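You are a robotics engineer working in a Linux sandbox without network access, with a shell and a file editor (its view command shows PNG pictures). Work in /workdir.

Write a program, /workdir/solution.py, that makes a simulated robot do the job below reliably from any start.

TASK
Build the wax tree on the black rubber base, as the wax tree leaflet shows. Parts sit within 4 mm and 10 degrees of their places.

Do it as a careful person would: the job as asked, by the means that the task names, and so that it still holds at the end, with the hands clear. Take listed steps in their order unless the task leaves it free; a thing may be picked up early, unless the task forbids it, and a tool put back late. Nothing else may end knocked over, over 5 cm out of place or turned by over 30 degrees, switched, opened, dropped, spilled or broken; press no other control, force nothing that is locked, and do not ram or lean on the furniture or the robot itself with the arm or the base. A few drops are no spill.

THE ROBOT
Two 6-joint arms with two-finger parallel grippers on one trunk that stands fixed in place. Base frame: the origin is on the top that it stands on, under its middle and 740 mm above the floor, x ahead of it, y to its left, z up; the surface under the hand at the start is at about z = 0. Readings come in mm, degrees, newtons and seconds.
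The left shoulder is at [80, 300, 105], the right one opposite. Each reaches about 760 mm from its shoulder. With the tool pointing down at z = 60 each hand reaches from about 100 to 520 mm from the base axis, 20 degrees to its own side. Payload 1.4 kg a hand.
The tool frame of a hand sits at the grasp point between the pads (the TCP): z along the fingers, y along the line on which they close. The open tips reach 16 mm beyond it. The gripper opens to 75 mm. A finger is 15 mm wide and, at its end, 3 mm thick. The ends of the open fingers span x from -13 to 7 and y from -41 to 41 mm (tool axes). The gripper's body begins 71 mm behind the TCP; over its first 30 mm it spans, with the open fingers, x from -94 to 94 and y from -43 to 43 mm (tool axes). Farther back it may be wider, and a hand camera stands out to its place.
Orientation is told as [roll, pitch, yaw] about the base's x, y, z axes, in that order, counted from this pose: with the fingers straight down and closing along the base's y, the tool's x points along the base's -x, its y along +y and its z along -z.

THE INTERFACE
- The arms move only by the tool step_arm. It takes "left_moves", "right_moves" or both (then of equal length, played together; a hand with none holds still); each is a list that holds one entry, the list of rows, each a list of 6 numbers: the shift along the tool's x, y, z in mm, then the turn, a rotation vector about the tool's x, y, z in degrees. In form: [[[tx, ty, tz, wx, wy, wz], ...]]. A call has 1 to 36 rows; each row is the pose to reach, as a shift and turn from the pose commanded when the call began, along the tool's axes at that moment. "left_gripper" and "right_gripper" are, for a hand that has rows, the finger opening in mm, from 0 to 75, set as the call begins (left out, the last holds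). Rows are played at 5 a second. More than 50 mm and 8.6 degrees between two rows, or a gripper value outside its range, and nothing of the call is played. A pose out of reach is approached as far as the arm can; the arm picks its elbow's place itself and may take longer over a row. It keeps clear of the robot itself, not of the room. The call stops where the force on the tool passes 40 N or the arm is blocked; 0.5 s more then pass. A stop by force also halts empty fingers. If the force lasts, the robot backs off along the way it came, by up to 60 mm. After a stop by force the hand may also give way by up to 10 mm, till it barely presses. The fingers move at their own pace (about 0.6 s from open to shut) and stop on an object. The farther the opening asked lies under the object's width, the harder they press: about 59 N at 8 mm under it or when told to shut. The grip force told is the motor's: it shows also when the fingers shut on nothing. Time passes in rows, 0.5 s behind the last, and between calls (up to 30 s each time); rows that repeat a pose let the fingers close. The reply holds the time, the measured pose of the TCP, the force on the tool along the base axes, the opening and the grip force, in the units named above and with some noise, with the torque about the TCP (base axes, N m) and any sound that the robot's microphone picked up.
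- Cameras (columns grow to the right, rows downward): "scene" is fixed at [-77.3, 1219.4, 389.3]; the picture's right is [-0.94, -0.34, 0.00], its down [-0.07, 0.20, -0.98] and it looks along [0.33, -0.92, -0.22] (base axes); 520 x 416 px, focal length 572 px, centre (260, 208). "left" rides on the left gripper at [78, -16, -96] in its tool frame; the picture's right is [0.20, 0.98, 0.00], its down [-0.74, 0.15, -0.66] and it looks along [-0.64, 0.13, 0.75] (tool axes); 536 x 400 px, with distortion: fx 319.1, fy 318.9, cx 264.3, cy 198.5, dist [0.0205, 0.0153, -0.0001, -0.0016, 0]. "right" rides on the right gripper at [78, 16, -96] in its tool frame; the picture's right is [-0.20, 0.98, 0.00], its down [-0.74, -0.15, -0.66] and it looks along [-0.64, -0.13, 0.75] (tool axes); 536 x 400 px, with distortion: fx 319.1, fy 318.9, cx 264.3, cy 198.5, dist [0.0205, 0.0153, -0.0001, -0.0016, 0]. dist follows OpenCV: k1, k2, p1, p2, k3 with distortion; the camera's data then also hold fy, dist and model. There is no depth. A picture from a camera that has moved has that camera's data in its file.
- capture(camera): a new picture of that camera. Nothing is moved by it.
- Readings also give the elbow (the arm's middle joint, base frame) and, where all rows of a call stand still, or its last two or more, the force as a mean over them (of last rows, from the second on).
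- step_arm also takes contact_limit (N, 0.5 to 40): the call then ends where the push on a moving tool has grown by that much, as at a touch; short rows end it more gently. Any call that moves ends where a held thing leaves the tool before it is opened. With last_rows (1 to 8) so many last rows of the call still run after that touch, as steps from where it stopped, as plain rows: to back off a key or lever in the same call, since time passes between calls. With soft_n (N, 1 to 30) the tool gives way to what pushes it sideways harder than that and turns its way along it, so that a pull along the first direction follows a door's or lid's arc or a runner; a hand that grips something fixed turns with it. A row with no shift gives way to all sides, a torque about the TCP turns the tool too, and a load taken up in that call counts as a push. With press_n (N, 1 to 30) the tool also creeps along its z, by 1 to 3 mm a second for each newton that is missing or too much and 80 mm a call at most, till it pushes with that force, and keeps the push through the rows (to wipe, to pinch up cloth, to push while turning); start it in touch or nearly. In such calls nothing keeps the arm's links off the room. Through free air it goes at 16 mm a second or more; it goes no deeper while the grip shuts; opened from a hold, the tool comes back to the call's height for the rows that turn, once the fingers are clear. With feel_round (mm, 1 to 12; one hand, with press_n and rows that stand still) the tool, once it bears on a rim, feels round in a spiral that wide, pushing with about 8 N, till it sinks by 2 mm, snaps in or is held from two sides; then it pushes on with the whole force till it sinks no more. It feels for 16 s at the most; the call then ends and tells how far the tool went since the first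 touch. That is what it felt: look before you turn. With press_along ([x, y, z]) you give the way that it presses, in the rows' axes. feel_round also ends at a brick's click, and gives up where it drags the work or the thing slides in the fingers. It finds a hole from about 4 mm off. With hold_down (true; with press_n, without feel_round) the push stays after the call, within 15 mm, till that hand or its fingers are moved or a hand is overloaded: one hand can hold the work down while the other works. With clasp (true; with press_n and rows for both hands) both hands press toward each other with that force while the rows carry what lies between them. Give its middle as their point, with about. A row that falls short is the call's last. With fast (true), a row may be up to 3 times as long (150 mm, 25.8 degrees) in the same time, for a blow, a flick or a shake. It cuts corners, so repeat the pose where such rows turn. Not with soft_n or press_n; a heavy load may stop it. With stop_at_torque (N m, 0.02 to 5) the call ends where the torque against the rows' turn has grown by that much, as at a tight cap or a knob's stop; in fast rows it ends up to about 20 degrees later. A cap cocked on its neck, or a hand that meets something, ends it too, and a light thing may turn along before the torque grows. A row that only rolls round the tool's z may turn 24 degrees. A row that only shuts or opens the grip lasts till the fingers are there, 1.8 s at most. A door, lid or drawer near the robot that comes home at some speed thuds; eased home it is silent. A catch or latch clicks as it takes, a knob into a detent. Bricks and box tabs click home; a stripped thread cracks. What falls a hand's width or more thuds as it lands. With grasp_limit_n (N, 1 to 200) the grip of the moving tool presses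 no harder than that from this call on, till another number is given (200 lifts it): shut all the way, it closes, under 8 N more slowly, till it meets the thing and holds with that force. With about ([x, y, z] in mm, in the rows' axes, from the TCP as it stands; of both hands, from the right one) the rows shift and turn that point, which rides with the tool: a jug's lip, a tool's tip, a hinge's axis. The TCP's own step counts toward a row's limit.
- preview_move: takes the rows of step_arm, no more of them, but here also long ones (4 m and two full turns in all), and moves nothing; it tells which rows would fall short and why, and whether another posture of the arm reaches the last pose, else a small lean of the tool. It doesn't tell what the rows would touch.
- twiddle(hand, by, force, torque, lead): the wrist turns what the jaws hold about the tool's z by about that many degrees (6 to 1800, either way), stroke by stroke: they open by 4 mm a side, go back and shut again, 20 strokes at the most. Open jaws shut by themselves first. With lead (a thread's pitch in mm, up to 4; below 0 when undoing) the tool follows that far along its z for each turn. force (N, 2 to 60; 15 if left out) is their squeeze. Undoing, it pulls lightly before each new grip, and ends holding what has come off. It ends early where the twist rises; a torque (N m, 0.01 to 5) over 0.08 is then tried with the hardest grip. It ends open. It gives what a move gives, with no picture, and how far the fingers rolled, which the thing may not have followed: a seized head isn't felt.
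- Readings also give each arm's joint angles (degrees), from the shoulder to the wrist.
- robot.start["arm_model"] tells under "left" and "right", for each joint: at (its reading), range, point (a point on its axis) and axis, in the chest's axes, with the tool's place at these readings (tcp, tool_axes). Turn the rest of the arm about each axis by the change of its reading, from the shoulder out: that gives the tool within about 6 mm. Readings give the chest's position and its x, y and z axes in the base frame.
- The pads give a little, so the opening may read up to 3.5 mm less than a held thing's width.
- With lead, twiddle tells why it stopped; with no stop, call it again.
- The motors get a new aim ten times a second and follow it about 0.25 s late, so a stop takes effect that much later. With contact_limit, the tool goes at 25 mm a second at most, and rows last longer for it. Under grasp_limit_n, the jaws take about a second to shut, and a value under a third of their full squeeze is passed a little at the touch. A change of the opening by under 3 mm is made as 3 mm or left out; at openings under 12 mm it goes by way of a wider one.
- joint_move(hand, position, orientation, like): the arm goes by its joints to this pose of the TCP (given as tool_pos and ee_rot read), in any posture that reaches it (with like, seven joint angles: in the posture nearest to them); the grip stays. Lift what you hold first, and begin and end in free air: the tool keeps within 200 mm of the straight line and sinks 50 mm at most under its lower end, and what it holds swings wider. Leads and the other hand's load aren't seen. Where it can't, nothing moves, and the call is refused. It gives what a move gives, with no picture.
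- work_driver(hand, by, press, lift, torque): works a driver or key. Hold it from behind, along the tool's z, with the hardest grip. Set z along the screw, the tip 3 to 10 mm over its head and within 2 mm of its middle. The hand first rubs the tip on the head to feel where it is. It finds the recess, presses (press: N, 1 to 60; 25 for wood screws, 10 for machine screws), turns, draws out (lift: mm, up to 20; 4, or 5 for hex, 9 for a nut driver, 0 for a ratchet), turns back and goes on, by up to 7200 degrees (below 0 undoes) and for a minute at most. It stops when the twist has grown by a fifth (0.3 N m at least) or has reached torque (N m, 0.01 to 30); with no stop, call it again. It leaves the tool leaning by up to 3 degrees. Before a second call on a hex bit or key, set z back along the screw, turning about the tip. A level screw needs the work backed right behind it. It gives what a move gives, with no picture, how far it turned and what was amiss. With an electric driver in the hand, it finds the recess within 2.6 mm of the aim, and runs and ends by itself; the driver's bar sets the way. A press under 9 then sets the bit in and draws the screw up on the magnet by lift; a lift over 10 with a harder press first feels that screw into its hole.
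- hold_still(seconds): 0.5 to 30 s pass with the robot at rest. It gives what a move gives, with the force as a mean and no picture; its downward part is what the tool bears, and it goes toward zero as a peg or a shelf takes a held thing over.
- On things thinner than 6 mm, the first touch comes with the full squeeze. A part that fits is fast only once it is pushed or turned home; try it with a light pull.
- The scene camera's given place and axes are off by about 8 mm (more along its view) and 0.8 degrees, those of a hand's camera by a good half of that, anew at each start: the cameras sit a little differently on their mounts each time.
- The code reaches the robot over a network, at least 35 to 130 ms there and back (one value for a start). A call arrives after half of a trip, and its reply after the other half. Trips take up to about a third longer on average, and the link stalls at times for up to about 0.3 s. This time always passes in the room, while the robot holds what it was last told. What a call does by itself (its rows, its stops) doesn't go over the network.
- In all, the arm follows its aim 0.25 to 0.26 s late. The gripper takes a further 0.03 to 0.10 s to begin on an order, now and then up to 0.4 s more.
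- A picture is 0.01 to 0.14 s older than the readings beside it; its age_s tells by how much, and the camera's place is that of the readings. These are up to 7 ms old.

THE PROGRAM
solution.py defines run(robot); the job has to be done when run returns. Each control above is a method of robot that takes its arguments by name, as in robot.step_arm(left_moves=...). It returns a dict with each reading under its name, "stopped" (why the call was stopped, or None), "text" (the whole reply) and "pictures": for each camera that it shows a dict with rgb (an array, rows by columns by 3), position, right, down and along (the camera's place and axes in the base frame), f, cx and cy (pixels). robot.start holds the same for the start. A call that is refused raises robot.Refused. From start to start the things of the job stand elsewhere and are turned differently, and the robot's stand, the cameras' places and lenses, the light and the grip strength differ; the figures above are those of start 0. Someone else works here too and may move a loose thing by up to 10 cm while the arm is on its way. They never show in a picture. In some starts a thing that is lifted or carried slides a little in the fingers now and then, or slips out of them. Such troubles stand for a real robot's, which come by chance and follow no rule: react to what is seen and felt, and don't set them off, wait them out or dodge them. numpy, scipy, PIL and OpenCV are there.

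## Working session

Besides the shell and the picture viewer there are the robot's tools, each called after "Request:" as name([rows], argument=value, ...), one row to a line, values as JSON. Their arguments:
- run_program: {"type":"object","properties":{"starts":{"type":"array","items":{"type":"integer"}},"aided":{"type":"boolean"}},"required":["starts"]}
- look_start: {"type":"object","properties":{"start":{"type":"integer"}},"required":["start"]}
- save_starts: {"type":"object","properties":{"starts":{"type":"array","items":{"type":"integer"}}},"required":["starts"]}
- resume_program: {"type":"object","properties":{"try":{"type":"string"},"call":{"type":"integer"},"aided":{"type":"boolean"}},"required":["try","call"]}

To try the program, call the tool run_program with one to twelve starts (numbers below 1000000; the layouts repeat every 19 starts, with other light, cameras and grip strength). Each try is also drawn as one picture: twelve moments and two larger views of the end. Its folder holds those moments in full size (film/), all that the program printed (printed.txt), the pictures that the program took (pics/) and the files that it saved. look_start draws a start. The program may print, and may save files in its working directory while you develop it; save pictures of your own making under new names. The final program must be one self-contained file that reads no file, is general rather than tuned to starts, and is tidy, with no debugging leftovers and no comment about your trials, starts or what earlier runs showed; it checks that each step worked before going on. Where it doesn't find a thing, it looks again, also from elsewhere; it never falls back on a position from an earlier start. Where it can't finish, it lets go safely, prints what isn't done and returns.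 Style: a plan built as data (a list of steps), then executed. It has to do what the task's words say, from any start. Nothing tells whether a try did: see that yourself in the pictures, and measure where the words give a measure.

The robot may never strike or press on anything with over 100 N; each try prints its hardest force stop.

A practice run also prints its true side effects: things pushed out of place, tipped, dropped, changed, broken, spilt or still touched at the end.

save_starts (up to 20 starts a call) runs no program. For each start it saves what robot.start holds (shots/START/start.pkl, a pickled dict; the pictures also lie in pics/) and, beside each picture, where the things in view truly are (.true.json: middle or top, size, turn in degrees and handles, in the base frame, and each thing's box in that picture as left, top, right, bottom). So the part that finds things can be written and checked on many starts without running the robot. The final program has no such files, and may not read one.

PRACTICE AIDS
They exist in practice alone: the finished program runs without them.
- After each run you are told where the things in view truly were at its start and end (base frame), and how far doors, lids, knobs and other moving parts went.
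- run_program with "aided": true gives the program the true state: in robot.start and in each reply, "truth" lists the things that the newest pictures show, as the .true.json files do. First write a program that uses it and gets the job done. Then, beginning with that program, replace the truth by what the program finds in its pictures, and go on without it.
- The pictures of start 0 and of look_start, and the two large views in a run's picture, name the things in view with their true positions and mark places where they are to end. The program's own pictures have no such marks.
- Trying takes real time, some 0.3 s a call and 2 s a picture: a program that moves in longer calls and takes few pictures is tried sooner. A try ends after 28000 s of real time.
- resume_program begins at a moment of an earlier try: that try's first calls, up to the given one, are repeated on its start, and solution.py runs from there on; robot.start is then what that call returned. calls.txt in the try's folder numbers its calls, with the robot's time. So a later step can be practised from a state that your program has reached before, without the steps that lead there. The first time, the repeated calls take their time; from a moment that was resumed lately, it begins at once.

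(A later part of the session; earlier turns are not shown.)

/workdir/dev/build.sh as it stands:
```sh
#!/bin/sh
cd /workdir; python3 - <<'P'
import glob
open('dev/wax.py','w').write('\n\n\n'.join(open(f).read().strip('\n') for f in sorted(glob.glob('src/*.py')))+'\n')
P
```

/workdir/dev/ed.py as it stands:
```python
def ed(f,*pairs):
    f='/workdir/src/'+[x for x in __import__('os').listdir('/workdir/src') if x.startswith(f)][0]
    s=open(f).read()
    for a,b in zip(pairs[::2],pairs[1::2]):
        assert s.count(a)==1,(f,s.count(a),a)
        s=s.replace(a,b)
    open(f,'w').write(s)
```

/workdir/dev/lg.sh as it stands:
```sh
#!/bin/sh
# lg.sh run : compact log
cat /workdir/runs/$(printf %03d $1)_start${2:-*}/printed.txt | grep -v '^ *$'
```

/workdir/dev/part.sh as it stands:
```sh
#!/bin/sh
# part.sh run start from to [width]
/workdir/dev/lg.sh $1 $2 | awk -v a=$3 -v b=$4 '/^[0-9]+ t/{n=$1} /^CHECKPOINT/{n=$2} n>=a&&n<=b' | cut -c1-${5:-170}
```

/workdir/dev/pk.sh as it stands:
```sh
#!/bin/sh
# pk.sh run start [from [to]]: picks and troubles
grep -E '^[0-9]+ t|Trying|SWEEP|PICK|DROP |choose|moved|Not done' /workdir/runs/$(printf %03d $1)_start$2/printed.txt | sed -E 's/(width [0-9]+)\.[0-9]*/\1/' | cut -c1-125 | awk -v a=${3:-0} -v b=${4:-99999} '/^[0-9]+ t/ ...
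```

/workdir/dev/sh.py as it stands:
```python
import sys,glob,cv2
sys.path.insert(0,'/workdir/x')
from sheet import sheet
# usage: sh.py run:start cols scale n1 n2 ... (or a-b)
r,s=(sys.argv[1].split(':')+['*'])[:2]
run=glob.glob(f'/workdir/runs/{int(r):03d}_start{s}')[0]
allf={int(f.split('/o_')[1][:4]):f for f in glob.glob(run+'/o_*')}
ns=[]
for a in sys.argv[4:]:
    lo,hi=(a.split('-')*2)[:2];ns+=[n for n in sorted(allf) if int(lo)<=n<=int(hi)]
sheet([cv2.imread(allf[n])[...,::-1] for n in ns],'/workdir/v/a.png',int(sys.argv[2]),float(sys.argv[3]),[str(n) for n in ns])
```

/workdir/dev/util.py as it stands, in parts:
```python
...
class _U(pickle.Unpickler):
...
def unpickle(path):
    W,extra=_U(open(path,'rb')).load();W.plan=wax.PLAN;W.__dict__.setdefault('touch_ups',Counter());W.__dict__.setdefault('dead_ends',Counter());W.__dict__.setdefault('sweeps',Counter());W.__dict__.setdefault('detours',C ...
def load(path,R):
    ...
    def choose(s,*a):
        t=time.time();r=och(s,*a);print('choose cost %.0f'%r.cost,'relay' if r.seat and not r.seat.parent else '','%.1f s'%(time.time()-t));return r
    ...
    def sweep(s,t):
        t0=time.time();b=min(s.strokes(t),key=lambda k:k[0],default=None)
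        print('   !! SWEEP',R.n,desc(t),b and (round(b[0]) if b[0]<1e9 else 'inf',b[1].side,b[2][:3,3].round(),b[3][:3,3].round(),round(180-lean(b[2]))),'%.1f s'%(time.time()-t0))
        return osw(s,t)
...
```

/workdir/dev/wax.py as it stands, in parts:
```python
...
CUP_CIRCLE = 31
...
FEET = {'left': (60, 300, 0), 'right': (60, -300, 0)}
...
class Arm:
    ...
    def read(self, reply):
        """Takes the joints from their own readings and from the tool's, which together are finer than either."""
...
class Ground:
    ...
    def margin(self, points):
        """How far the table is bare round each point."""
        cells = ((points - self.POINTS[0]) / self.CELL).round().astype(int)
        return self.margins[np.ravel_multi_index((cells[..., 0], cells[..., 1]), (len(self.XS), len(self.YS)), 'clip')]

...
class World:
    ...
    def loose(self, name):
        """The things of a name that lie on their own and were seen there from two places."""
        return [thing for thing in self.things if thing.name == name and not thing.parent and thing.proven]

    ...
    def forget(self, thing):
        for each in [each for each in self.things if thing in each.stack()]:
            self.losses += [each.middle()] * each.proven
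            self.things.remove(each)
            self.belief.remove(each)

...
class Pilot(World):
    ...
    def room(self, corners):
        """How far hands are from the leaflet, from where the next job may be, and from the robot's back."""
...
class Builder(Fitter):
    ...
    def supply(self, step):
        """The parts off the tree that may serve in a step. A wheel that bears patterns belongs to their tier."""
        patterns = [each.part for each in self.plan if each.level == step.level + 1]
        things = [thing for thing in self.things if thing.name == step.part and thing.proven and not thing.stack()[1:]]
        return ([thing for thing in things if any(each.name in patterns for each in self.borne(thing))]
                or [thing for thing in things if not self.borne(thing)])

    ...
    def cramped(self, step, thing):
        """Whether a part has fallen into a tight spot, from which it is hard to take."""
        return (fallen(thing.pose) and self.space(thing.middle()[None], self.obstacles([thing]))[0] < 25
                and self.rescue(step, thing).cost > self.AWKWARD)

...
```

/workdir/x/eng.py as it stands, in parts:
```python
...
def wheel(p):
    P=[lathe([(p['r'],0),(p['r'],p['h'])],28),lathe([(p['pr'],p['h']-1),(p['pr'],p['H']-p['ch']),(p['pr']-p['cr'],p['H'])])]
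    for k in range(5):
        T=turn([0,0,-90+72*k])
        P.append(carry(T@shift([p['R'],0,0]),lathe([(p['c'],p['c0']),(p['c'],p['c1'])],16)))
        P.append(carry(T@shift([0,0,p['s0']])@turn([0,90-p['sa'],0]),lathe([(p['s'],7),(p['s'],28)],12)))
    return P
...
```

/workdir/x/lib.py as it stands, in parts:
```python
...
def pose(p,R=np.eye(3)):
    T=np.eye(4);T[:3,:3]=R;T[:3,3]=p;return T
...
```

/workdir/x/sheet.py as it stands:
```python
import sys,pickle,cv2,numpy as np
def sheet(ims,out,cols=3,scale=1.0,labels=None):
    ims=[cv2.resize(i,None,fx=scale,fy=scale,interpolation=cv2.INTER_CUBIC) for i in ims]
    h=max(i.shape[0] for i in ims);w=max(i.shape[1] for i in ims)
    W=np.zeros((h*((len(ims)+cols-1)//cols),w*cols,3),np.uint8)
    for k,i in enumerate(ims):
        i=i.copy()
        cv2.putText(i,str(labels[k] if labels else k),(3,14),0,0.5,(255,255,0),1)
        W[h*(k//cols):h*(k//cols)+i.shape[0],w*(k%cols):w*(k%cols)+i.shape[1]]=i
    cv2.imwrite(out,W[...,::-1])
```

View /workdir/v/a.png

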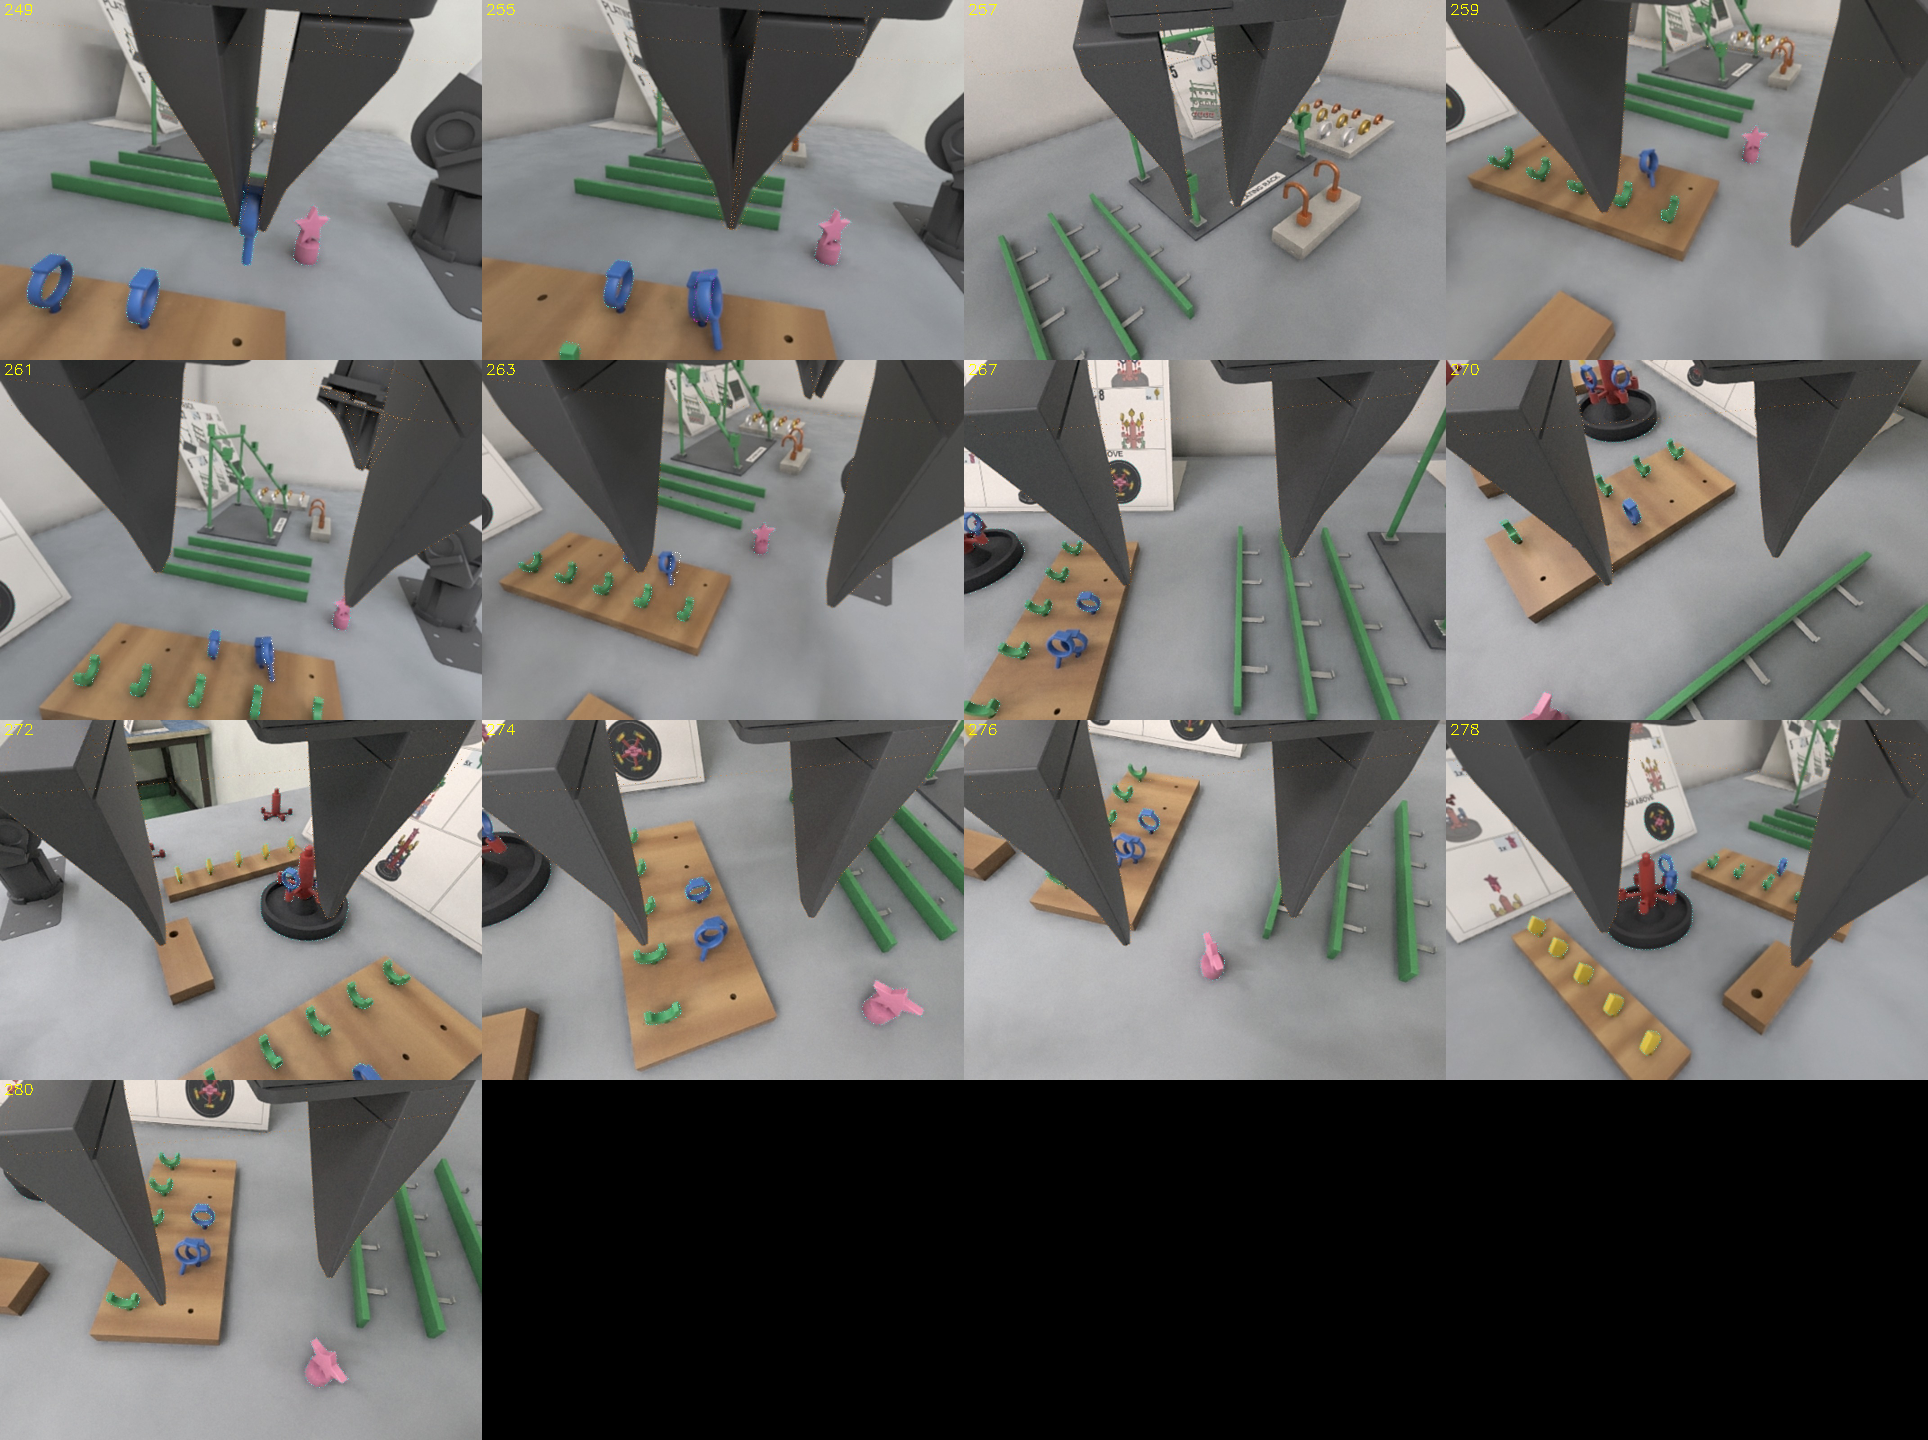

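```bash
cd /workdir/dev; grep -A1 "choose cost 303" ../runs/067_start*/printed.txt ../runs/048_start*/printed.txt; sh part.sh 67 128 1150 1176 220 | grep -v -E 'error|nudge|in seat|CHECK' | cut -c1-220 | head -40; echo;  sh part.sh 67 130 770 790 220 | grep -v -E 'in seat|CHECK' | cut -c1-220 | head -40; OMP_NUM_THREADS=1 python sh.py 67:130 4 0.45 770-790
```

```text
../runs/067_start123/printed.txt:choose cost 303 relay 7.7 s
../runs/067_start123/printed.txt-PICK 1288 left star(205.0,28.4,21.9 y-2 l113.2 e2 m0) width 21.976078322242103 tilt -113
1153 t1580.8 look l dr0.83/65/11 ba1.00/27/0
TREE bu +0/0 | wh +2/0 | ri +1/0 -0/0 -0/0 | wh -1/0 | cr +1/0 +2/0 +0/0 -1/0 -1/0 | wh +0/0 | dr +1/5 +1/1
choose cost 95 relay 14.5 s
PICK 1153 left drop(320.7,281.0,3.6 y-170 l87.1 e5 m0) width 17.633870363606775 tilt -87
      glide left [ -8.   1. 114.  66.   2.  70.] err [ 0.16 -0.11 -0.14  0.43 -0.13  0.1 ] [314. 307.  82.] F [0.2 0.3 0. ]
1155 t1589.3 look l dr0.94/65/11 ba1.00/34/1 dr0.93/14/1
      glide left [-10.  -1. 124.  54.   4.  68.] err [-0.21  0.15 -0.07  0.32  0.12 -0.43] [315. 305.  47.] F [-0.1 -0.3 -0.2]
1157 t1591.3 look l dr0.93/73/20
      glide left [-10.  -1. 132.  43.   5.  68.] err [-0.07 -0.05 -0.04  0.31  0.09 -0.06] [315. 307.  18.] F [-0.5 -0.5  1.7]
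1159 t1593.8 look l 0.93/87/100 0.93/87/36 dr0.93/87/12
1161 t1595.5 look l dr0.98/87/2
1163 t1597.3 look l dr0.98/85/2
1165 t1599.1 look l dr0.97/86/1
1167 t1600.9 look l dr0.99/84/2
1169 t1602.6 look l dr0.96/82/2
   !! 1170 step_arm {'stopped': 'stopped in row 2 (left hand): the force on the tool passed its limit at 40 N (the readings are from after the stop); the commanded pose is now the measured one', 'stops so far': '1, the h
   !! 1170 ["left joints allow a turn about the tool's z of: [50.0, -200.0]", 'stops so far: 1, the hardest at 40 N', 'stopped in row 2 (left hand): the force on the tool passed its limit at 40 N (the readings are from a
   !! 1171 joint_move {'stops so far': '1, the hardest at 40 N'}
   !! 1172 joint_move {'stops so far': '1, the hardest at 40 N'}
Trying again: stopped in row 2 (left hand): the force on the tool passed its limit at 40 N (the readings are from after the stop); the commanded pose is now the measured one.
   !! 1173 step_arm {'stops so far': '1, the hardest at 40 N'}
   !! 1173 ["left joints allow a turn about the tool's z of: [50.0, -200.0]", 'stops so far: 1, the hardest at 40 N']
      glide left [-12. -19. 138.  39.   8.  67.] err [-0.1  -0.38  0.38 -0.17  0.01  0.01] [314. 305.  66.] F [-1.7  0.2  0.2]
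   !! 1174 joint_move {'stops so far': '1, the hardest at 40 N'}
1175 t1609.1 look l 0.99/68/369 0.99/68/29 dr0.99/68/8 dr0.95/38/4
   !! 1176 joint_move {'stops so far': '1, the hardest at 40 N'}

771 t1228.6 look l wh0.97/69/1 cr0.97/29/3 le1.00/43/0
772 t1228.6 look r wh0.93/92/2 le1.00/62/2 cr1.00/38/1 ri1.00/24/1 ri0.85/21/1 ri0.94/17/1 dr1.00/18/1
TREE bu -0/0 | wh +0/0 | ri +0/1 -4/8 +4/7 +1/0 -2/8 | wh -0/0 | cr +1/0 -1/0
choose cost 69 relay 8.6 s
PICK 772 left crescent(254.7,125.6,1.1 y49 l78.9 e2 m0) width 21.185765441251476 tilt 109
      glide right [ 36. -28. 110.  84.   0.  -1.] err [ 0.12 -0.    0.04 -0.1   0.   -0.82] [ 186. -215.  192.] F [0.3 0.8 0.6]
      glide right [  1. -43. 110.  83.  -1.   1.] err [ 0.02 -0.18  0.23 -0.22 -0.25  0.24] [ 187. -309.  225.] F [-0.1 -1.6 -0.7]
      glide right [ -0. -28. 110.  84.   0.   0.] err [ 0.09  0.1  -0.46 -0.12 -0.01 -0.01] [ 214. -308.  194.] F [0.  0.7 0.7]
      glide left [-33. -28. 134.  18. -23.  13.] err [-0.07 -0.11 -0.07  0.13 -0.52  0.29] [290.  73. 171.] F [ 0.5  0.8 -0.1]
      glide left [-42. -17. 131.  38.   3.  -2.] err [-0.03 -0.09  0.03  0.01 -0.18 -0.03] [263. 117.  83.] F [ 0.8  0.4 -0.4]
778 t1257.1 look l wh0.95/113/1 wh0.96/107/0 ba1.00/79/3 ri0.98/98/1 ri0.98/48/3 ri1.00/17/2 cr0.97/32/1 ri0.91/34/2 ri1.00/36/1 cr1.00/18/24 le1.00/53/5
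      glide left [-42. -15. 137.  29.   3.  -2.] err [-0.06  0.08 -0.13 -0.01  0.16 -0.1 ] [264. 118.  50.] F [-0.7  0.2 -0.1]
780 t1259.1 look l wh0.98/118/1 ba1.00/86/1 ri0.88/100/3 ri0.97/36/1 ri1.00/34/1 ri0.97/34/2 cr0.85/20/10 le1.00/53/0
      glide left [-42. -12. 142.  21.   3.  -2.] err [-0.22 -0.15  0.16 -0.12  0.23 -0.12] [263. 119.  21.] F [-0.8 -0.2 -0.5]
782 t1261.7 look l ba1.00/75/0 wh0.98/63/1 ri0.93/46/4 bu1.00/19/0 ri1.00/20/1 cr0.82/22/8 le1.00/52/1
      error [ 1.24 -0.53 -1.98 -0.23 -0.15 -0.02]
      nudge [ 0.    0.78  0.   -0.33  0.    0.39] got [-0.05  0.89  0.01 -0.26 -0.03  0.24]
784 t1263.5 look l ba0.97/74/1 wh0.98/55/4 ri0.95/41/2 bu1.00/18/0 ri0.94/18/0 cr0.86/21/6 le1.00/42/0
   !! 785 step_arm {'stopped': 'stopped in row 1 (left hand): the force on the tool passed its limit at 40 N (the readings are from after the stop); the commanded pose is now the measured one', 'stops so far': '1, the ha
   !! 785 ["left joints allow a turn about the tool's z of: [130.0, -120.0]", 'stops so far: 1, the hardest at 40 N', 'stopped in row 1 (left hand): the force on the tool passed its limit at 40 N (the readings are from a
   !! 786 joint_move {'stops so far': '1, the hardest at 40 N'}
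   !! 787 joint_move {'stops so far': '1, the hardest at 40 N'}
Trying again: stopped in row 1 (left hand): the force on the tool passed its limit at 40 N (the readings are from after the stop); the commanded pose is now the measured one.
   !! 788 step_arm {'stops so far': '1, the hardest at 40 N'}
   !! 788 ["left joints allow a turn about the tool's z of: [130.0, -120.0]", 'stops so far: 1, the hardest at 40 N']
      glide left [-42. -16. 134.  33.   3.  -2.] err [ 0.11  0.17 -0.28  0.19 -0.01  0.1 ] [265. 117.  67.] F [ 0.5 -1.1  0.1]
   !! 789 joint_move {'stops so far': '1, the hardest at 40 N'}
790 t1269.5 look l wh0.90/105/1 wh0.96/118/1 ba1.00/74/0 ri0.97/92/3 ri0.96/48/1 cr0.89/44/0 ri1.00/47/2 ri1.00/34/1 cr1.00/14/1
   !! 791 joint_move {'stops so far': '1, the hardest at 40 N'}
```

View /workdir/v/a.png

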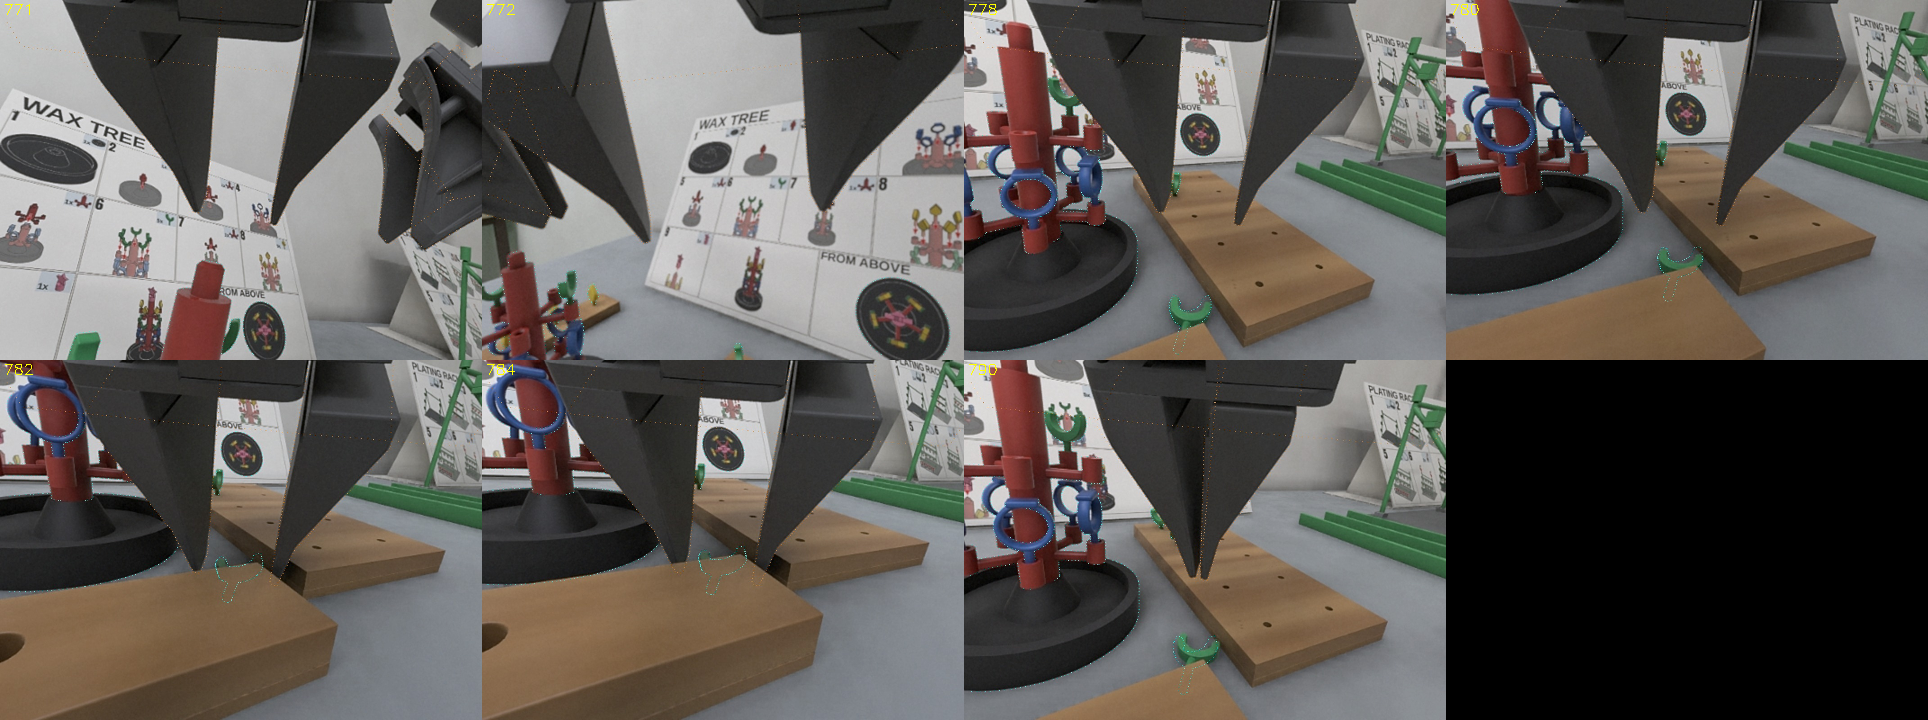

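```bash
cd /workdir/dev; grep -n "FEET" ../src/c_*.py | head -3; cat > e56.py <<'E'
from ed import ed
ed('g_', """        self.bare, self.margins = np.zeros(len(self.POINTS)), np.full(len(self.POINTS), -np.inf)
""", """        self.bare, self.margins = np.zeros(len(self.POINTS)), np.full(len(self.POINTS), -np.inf)
        self.end = FEET['left'][1] + 70  # how far to the left it is known to bear things; the wall beyond looks just like it
""")
ed('h_', """        for thing in [thing for thing in self.things if not thing.proven]:
            self.forget(thing)
""", """        for thing in [thing for thing in self.things if not thing.proven]:
            self.forget(thing)
        self.ground.end = max([self.ground.end] + [wheel.pose[1, 3] + CUP_CIRCLE for wheel in self.loose('wheel')])
""")
ed('i_', """        return np.min([self.ground.margin(points), self.room(points[:, None]) - 40, from_balls], axis=0)
""", """        return np.min([self.ground.margin(points), self.ground.end - points[:, 1], self.room(points[:, None]) - 40, from_balls], axis=0)
""")
ed('j_', """    def bring(self, step):
""", """    def dislodge(self, step, things):
        \"\"\"Sweeps one of some parts of a step out of its spot. Tells whether it did.\"\"\"
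        swept = self.sweeps[step.title] < self.SWEEPS and any(map(self.sweep, things))
        self.sweeps[step.title] += swept
        return swept

    def bring(self, step):
""", """            if self.sweeps[step.title] < self.SWEEPS and any(self.sweep(thing) for thing in self.supply(step) if self.cramped(step, thing)):
                self.sweeps[step.title] += 1
                return
            transfer = self.choose(step)
""", """            if self.dislodge(step, (thing for thing in self.supply(step) if self.cramped(step, thing))):
                return
            transfer = self.choose(step)
            if transfer.cost > 4 * self.AWKWARD and step.count == 1 and self.dislodge(step, self.supply(step)):
                return
""")
ed('i_', "The ways to push a fallen thing toward", "The ways to push a thing toward", "Pushes a fallen thing out of", "Pushes a thing out of")
E
python e56.py; sh build.sh; python - <<'E'
s=open('util.py').read()
s=s.replace("W.__dict__.setdefault('sweeps',Counter());","W.__dict__.setdefault('sweeps',Counter());W.ground.__dict__.setdefault('end',370);",1)
open('util.py','w').write(s)
E
grep -n "class Thing" -A60 ../src/d_*.py; echo "[('067_start125',1450,8,1),('067_start125',414,3,1)]" > job.txt
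```

```text
4:FEET = {'left': (60, 300, 0), 'right': (60, -300, 0)}
107:class Thing(Frame):
108-    """A part of the kit. It lies loose, rides on a tool, or sits on another thing."""
109-
110-    APART = np.cos(13 * RAD)
111-
112-    def __init__(self, belief, name, pose, spread):
113-        super().__init__(belief, None, pose, spread)
114-        self.name = name
115-        self.sights, self.misses = [], []  # directions, well apart, in which it was seen, and has been missed since
116-        self.tries = []  # the tool's poses on it in which a hand has set out to take it
117-
118-    @property
119-    def kind(self):
120-        return KINDS[self.name]
121-
122-    @property
123-    def checked(self):
124-        return len(self.sights) > 1
125-
126-    @property
127-    def proven(self):
128-        return self.parent is not None or self.checked
129-
130-    def note(self, directions, eye):
131-        way = unit(self.middle() - eye)
132-        if all(way @ before < self.APART for before in directions):
133-            directions.append(way)
134-
135-    def stack(self):
136-        """This thing and those that it sits on."""
137-        return [self] + (self.parent.stack() if isinstance(self.parent, Thing) else [])
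138-
139-    def come_to_rest(self):
140-        """Notes that a part of the trunk, left alone, stands straight on the axis of what bears it."""
141-        straight, which = shift(self.pose[2, 3] * Z) @ turn(heading(self.pose[:3, 0]) * Z), [0, 1, 3, 4]
142-        self.belief.measure(np.eye(len(self.belief.spread))[self.rows[which]], six_of(inv(self.pose) @ straight)[which],
143-                            variance([0.5, 0.5, 0.7, 0.7]))
144-
145-    def middle(self):
146-        return carry(self.place(), self.kind.shape.middle)
147-
148-    def balls(self):
149-        return np.c_[carry(self.place(), self.kind.balls[:, :3]), self.kind.balls[:, 3]]
```

Request:
resume_program(try="067_start125", call=1450, aided=true)

```text
start 125: the program ran to its end; ended at 2287 s after 74 calls; force stops 0; side effects: wax ring on the floor; picture: runs/068_start125/film.png
truly, at the start (base frame, mm): rubber sprue base middle [334.0, -17.0, 13.0], turned 18.0 degrees; wax ring pattern middle [208.0, -306.0, 24.0], turned -67.0 degrees; wax ring pattern middle [250.0, -288.0, 24.0], turned -67.0 degrees; wax ring pattern middle [293.0, -270.0, 24.0], turned -67.0 degrees; wax ring pattern middle [335.0, -253.0, 24.0], turned -67.0 degrees; wax ring pattern middle [378.0, -235.0, 24.0], turned -67.0 degrees; wax runner wheel middle [281.0, 264.0, 29.0], turned 96.0 degrees; wax crescent pattern middle [189.0, -260.0, 20.0], turned -67.0 degrees; wax crescent pattern middle [231.0, -242.0, 20.0], turned -67.0 degrees; wax crescent pattern middle [274.0, -224.0, 20.0], turned -67.0 degrees; wax crescent pattern middle [316.0, -207.0, 20.0], turned -67.0 degrees; wax crescent pattern middle [358.0, -189.0, 20.0], turned -67.0 degrees; wax runner wheel middle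 [407.0, 283.0, 29.0], turned 159.0 degrees; wax drop pattern middle [258.0, 100.0, 24.0], turned -90.0 degrees; wax drop pattern middle [304.0, 100.0, 24.0], turned -90.0 degrees; wax drop pattern middle [350.0, 100.0, 24.0], turned -90.0 degrees
truly, at the end (base frame, mm): rubber sprue base middle [364.0, -42.0, 13.0], turned 54.0 degrees; wax sprue button middle [364.0, -42.0, 28.0], turned -85.0 degrees; wax runner wheel middle [364.0, -45.0, 112.0], turned 11.0 degrees; wax ring pattern middle [394.0, -47.0, 60.0], turned 78.0 degrees; wax ring pattern middle [335.0, -54.0, 60.0], turned -60.0 degrees; wax ring pattern middle [379.0, -15.0, 60.0], turned 154.0 degrees; wax ring pattern middle [342.0, -20.0, 60.0], turned 44.0 degrees; wax runner wheel middle [365.0, -39.0, 158.0], turned 149.0 degrees; wax crescent pattern middle [377.0, -15.0, 102.0], turned -27.0 degrees; wax crescent pattern middle [341.0, -21.0, 102.0], turned 46.0 degrees; wax crescent pattern middle [395.0, -46.0, 102.0], turned 83.0 degrees; wax crescent pattern middle [337.0, -56.0, 102.0], turned 120.0 degrees; wax crescent pattern middle [370.0, -72.0, 102.0], turned -170.0 degrees; wax runner wheel middle [366.0, -39.0, 66.0], turned 152.0 degrees; wax drop pattern middle [394.0, -49.0, 151.0], turned -101.0 degrees; wax drop pattern middle [344.0, -20.0, 151.0], turned -136.0 degrees
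```

Request:
resume_program(try="067_start125", call=414, aided=true)

```text
start 125: the program ran to its end; ended at 785 s after 64 calls; force stops 0; side effects: none; picture: runs/069_start125/film.png
truly, at the start (base frame, mm): rubber sprue base middle [334.0, -17.0, 13.0], turned 18.0 degrees; wax ring pattern middle [208.0, -306.0, 24.0], turned -67.0 degrees; wax ring pattern middle [250.0, -288.0, 24.0], turned -67.0 degrees; wax ring pattern middle [293.0, -270.0, 24.0], turned -67.0 degrees; wax ring pattern middle [335.0, -253.0, 24.0], turned -67.0 degrees; wax ring pattern middle [378.0, -235.0, 24.0], turned -67.0 degrees; wax runner wheel middle [281.0, 264.0, 29.0], turned 96.0 degrees; wax crescent pattern middle [189.0, -260.0, 20.0], turned -67.0 degrees; wax crescent pattern middle [231.0, -242.0, 20.0], turned -67.0 degrees; wax crescent pattern middle [274.0, -224.0, 20.0], turned -67.0 degrees; wax crescent pattern middle [316.0, -207.0, 20.0], turned -67.0 degrees; wax crescent pattern middle [358.0, -189.0, 20.0], turned -67.0 degrees; wax runner wheel middle [407.0, 283.0, 29.0], turned 159.0 degrees; wax drop pattern middle [258.0, 100.0, 24.0], turned -90.0 degrees; wax drop pattern middle [304.0, 100.0, 24.0], turned -90.0 degrees; wax drop pattern middle [350.0, 100.0, 24.0], turned -90.0 degrees
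truly, at the end (base frame, mm): rubber sprue base middle [364.0, -42.0, 13.0], turned 54.0 degrees; wax sprue button middle [364.0, -42.0, 29.0], turned -85.0 degrees; wax runner wheel middle [100.0, 132.0, 29.0], turned 34.0 degrees; wax ring pattern middle [368.0, -74.0, 60.0], turned 7.0 degrees; wax ring pattern middle [250.0, -288.0, 24.0], turned -67.0 degrees; wax ring pattern middle [335.0, -54.0, 60.0], turned -61.0 degrees; wax ring pattern middle [379.0, -15.0, 60.0], turned 153.0 degrees; wax ring pattern middle [378.0, -235.0, 24.0], turned -67.0 degrees; wax runner wheel middle [205.0, 272.0, 29.0], turned 92.0 degrees; wax crescent pattern middle [189.0, -260.0, 20.0], turned -67.0 degrees; wax crescent pattern middle [231.0, -242.0, 20.0], turned -67.0 degrees; wax crescent pattern middle [274.0, -224.0, 20.0], turned -67.0 degrees; wax crescent pattern middle [316.0, -206.0, 20.0], turned -67.0 degrees; wax crescent pattern middle [358.0, -189.0, 20.0], turned -67.0 degrees; wax runner wheel middle [365.0, -39.0, 67.0], turned 151.0 degrees; wax drop pattern middle [258.0, 100.0, 24.0], turned -90.0 degrees
```

```bash
cd /workdir/dev; sh pk.sh 68 125; grep TREE ../runs/068_start125/printed.txt | tail -1; sh pk.sh 69 125; grep TREE ../runs/069_start125/printed.txt | tail -1; grep -c Traceback ../runs/06[89]_start125/printed.txt; tail -70 ../runs/068_start125/printed.txt | head -12
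```

```text
    !! SWEEP 1450 star(429.1,-56.2,0.0 y51 l0.1 e17 m0) (25, 'right', array([440., -37.,  19.]), array([ 418., -120.,   19.]), inf 0.2
1456 Trying again: the right arm fell short. 
PICK 1483 right star(427.2,-106.5,11.7 y-9 l97.5 e4 m0) width 30 tilt 72 48 0.1
TREE bu +0/0 | wh -1/0 | ri +3/8 -2/1 +2/0 -0/1 | wh +3/0 | cr +2/0 -1/0 -0/0 -2/7 -1/0 | wh -4/0 | dr +3/0 +4/7 +3/7 -1/0 +1/8 | st +0/0
PICK 414 right ring(332.8,-131.7,2.9 y-55 l86.6 e2 m0) width 22 tilt -87 67 relay
PICK 434 right ring(158.6,-399.0,4.1 y-25 l86.8 e4 m0) width 22 tilt 51 48 5.5
TREE bu +0/0 | wh -2/0 | ri +3/8 +0/6 +2/0
../runs/068_start125/printed.txt:1
../runs/069_start125/printed.txt:1
           ~~~~~~~~~~~~^^^^^^^^^^^^^^^^^^^^^^^^^^^^^^^^^^^^^^^^^^^^^
  File "/workdir/dev/wax.py", line 2135, in persist
    if action():
       ~~~~~~^^
  File "/workdir/dev/wax.py", line 2154, in attempt
    return self.advance(hopeful)
           ~~~~~~~~~~~~^^^^^^^^^
  File "<string>", line 9, in adv
SystemError: enough
```

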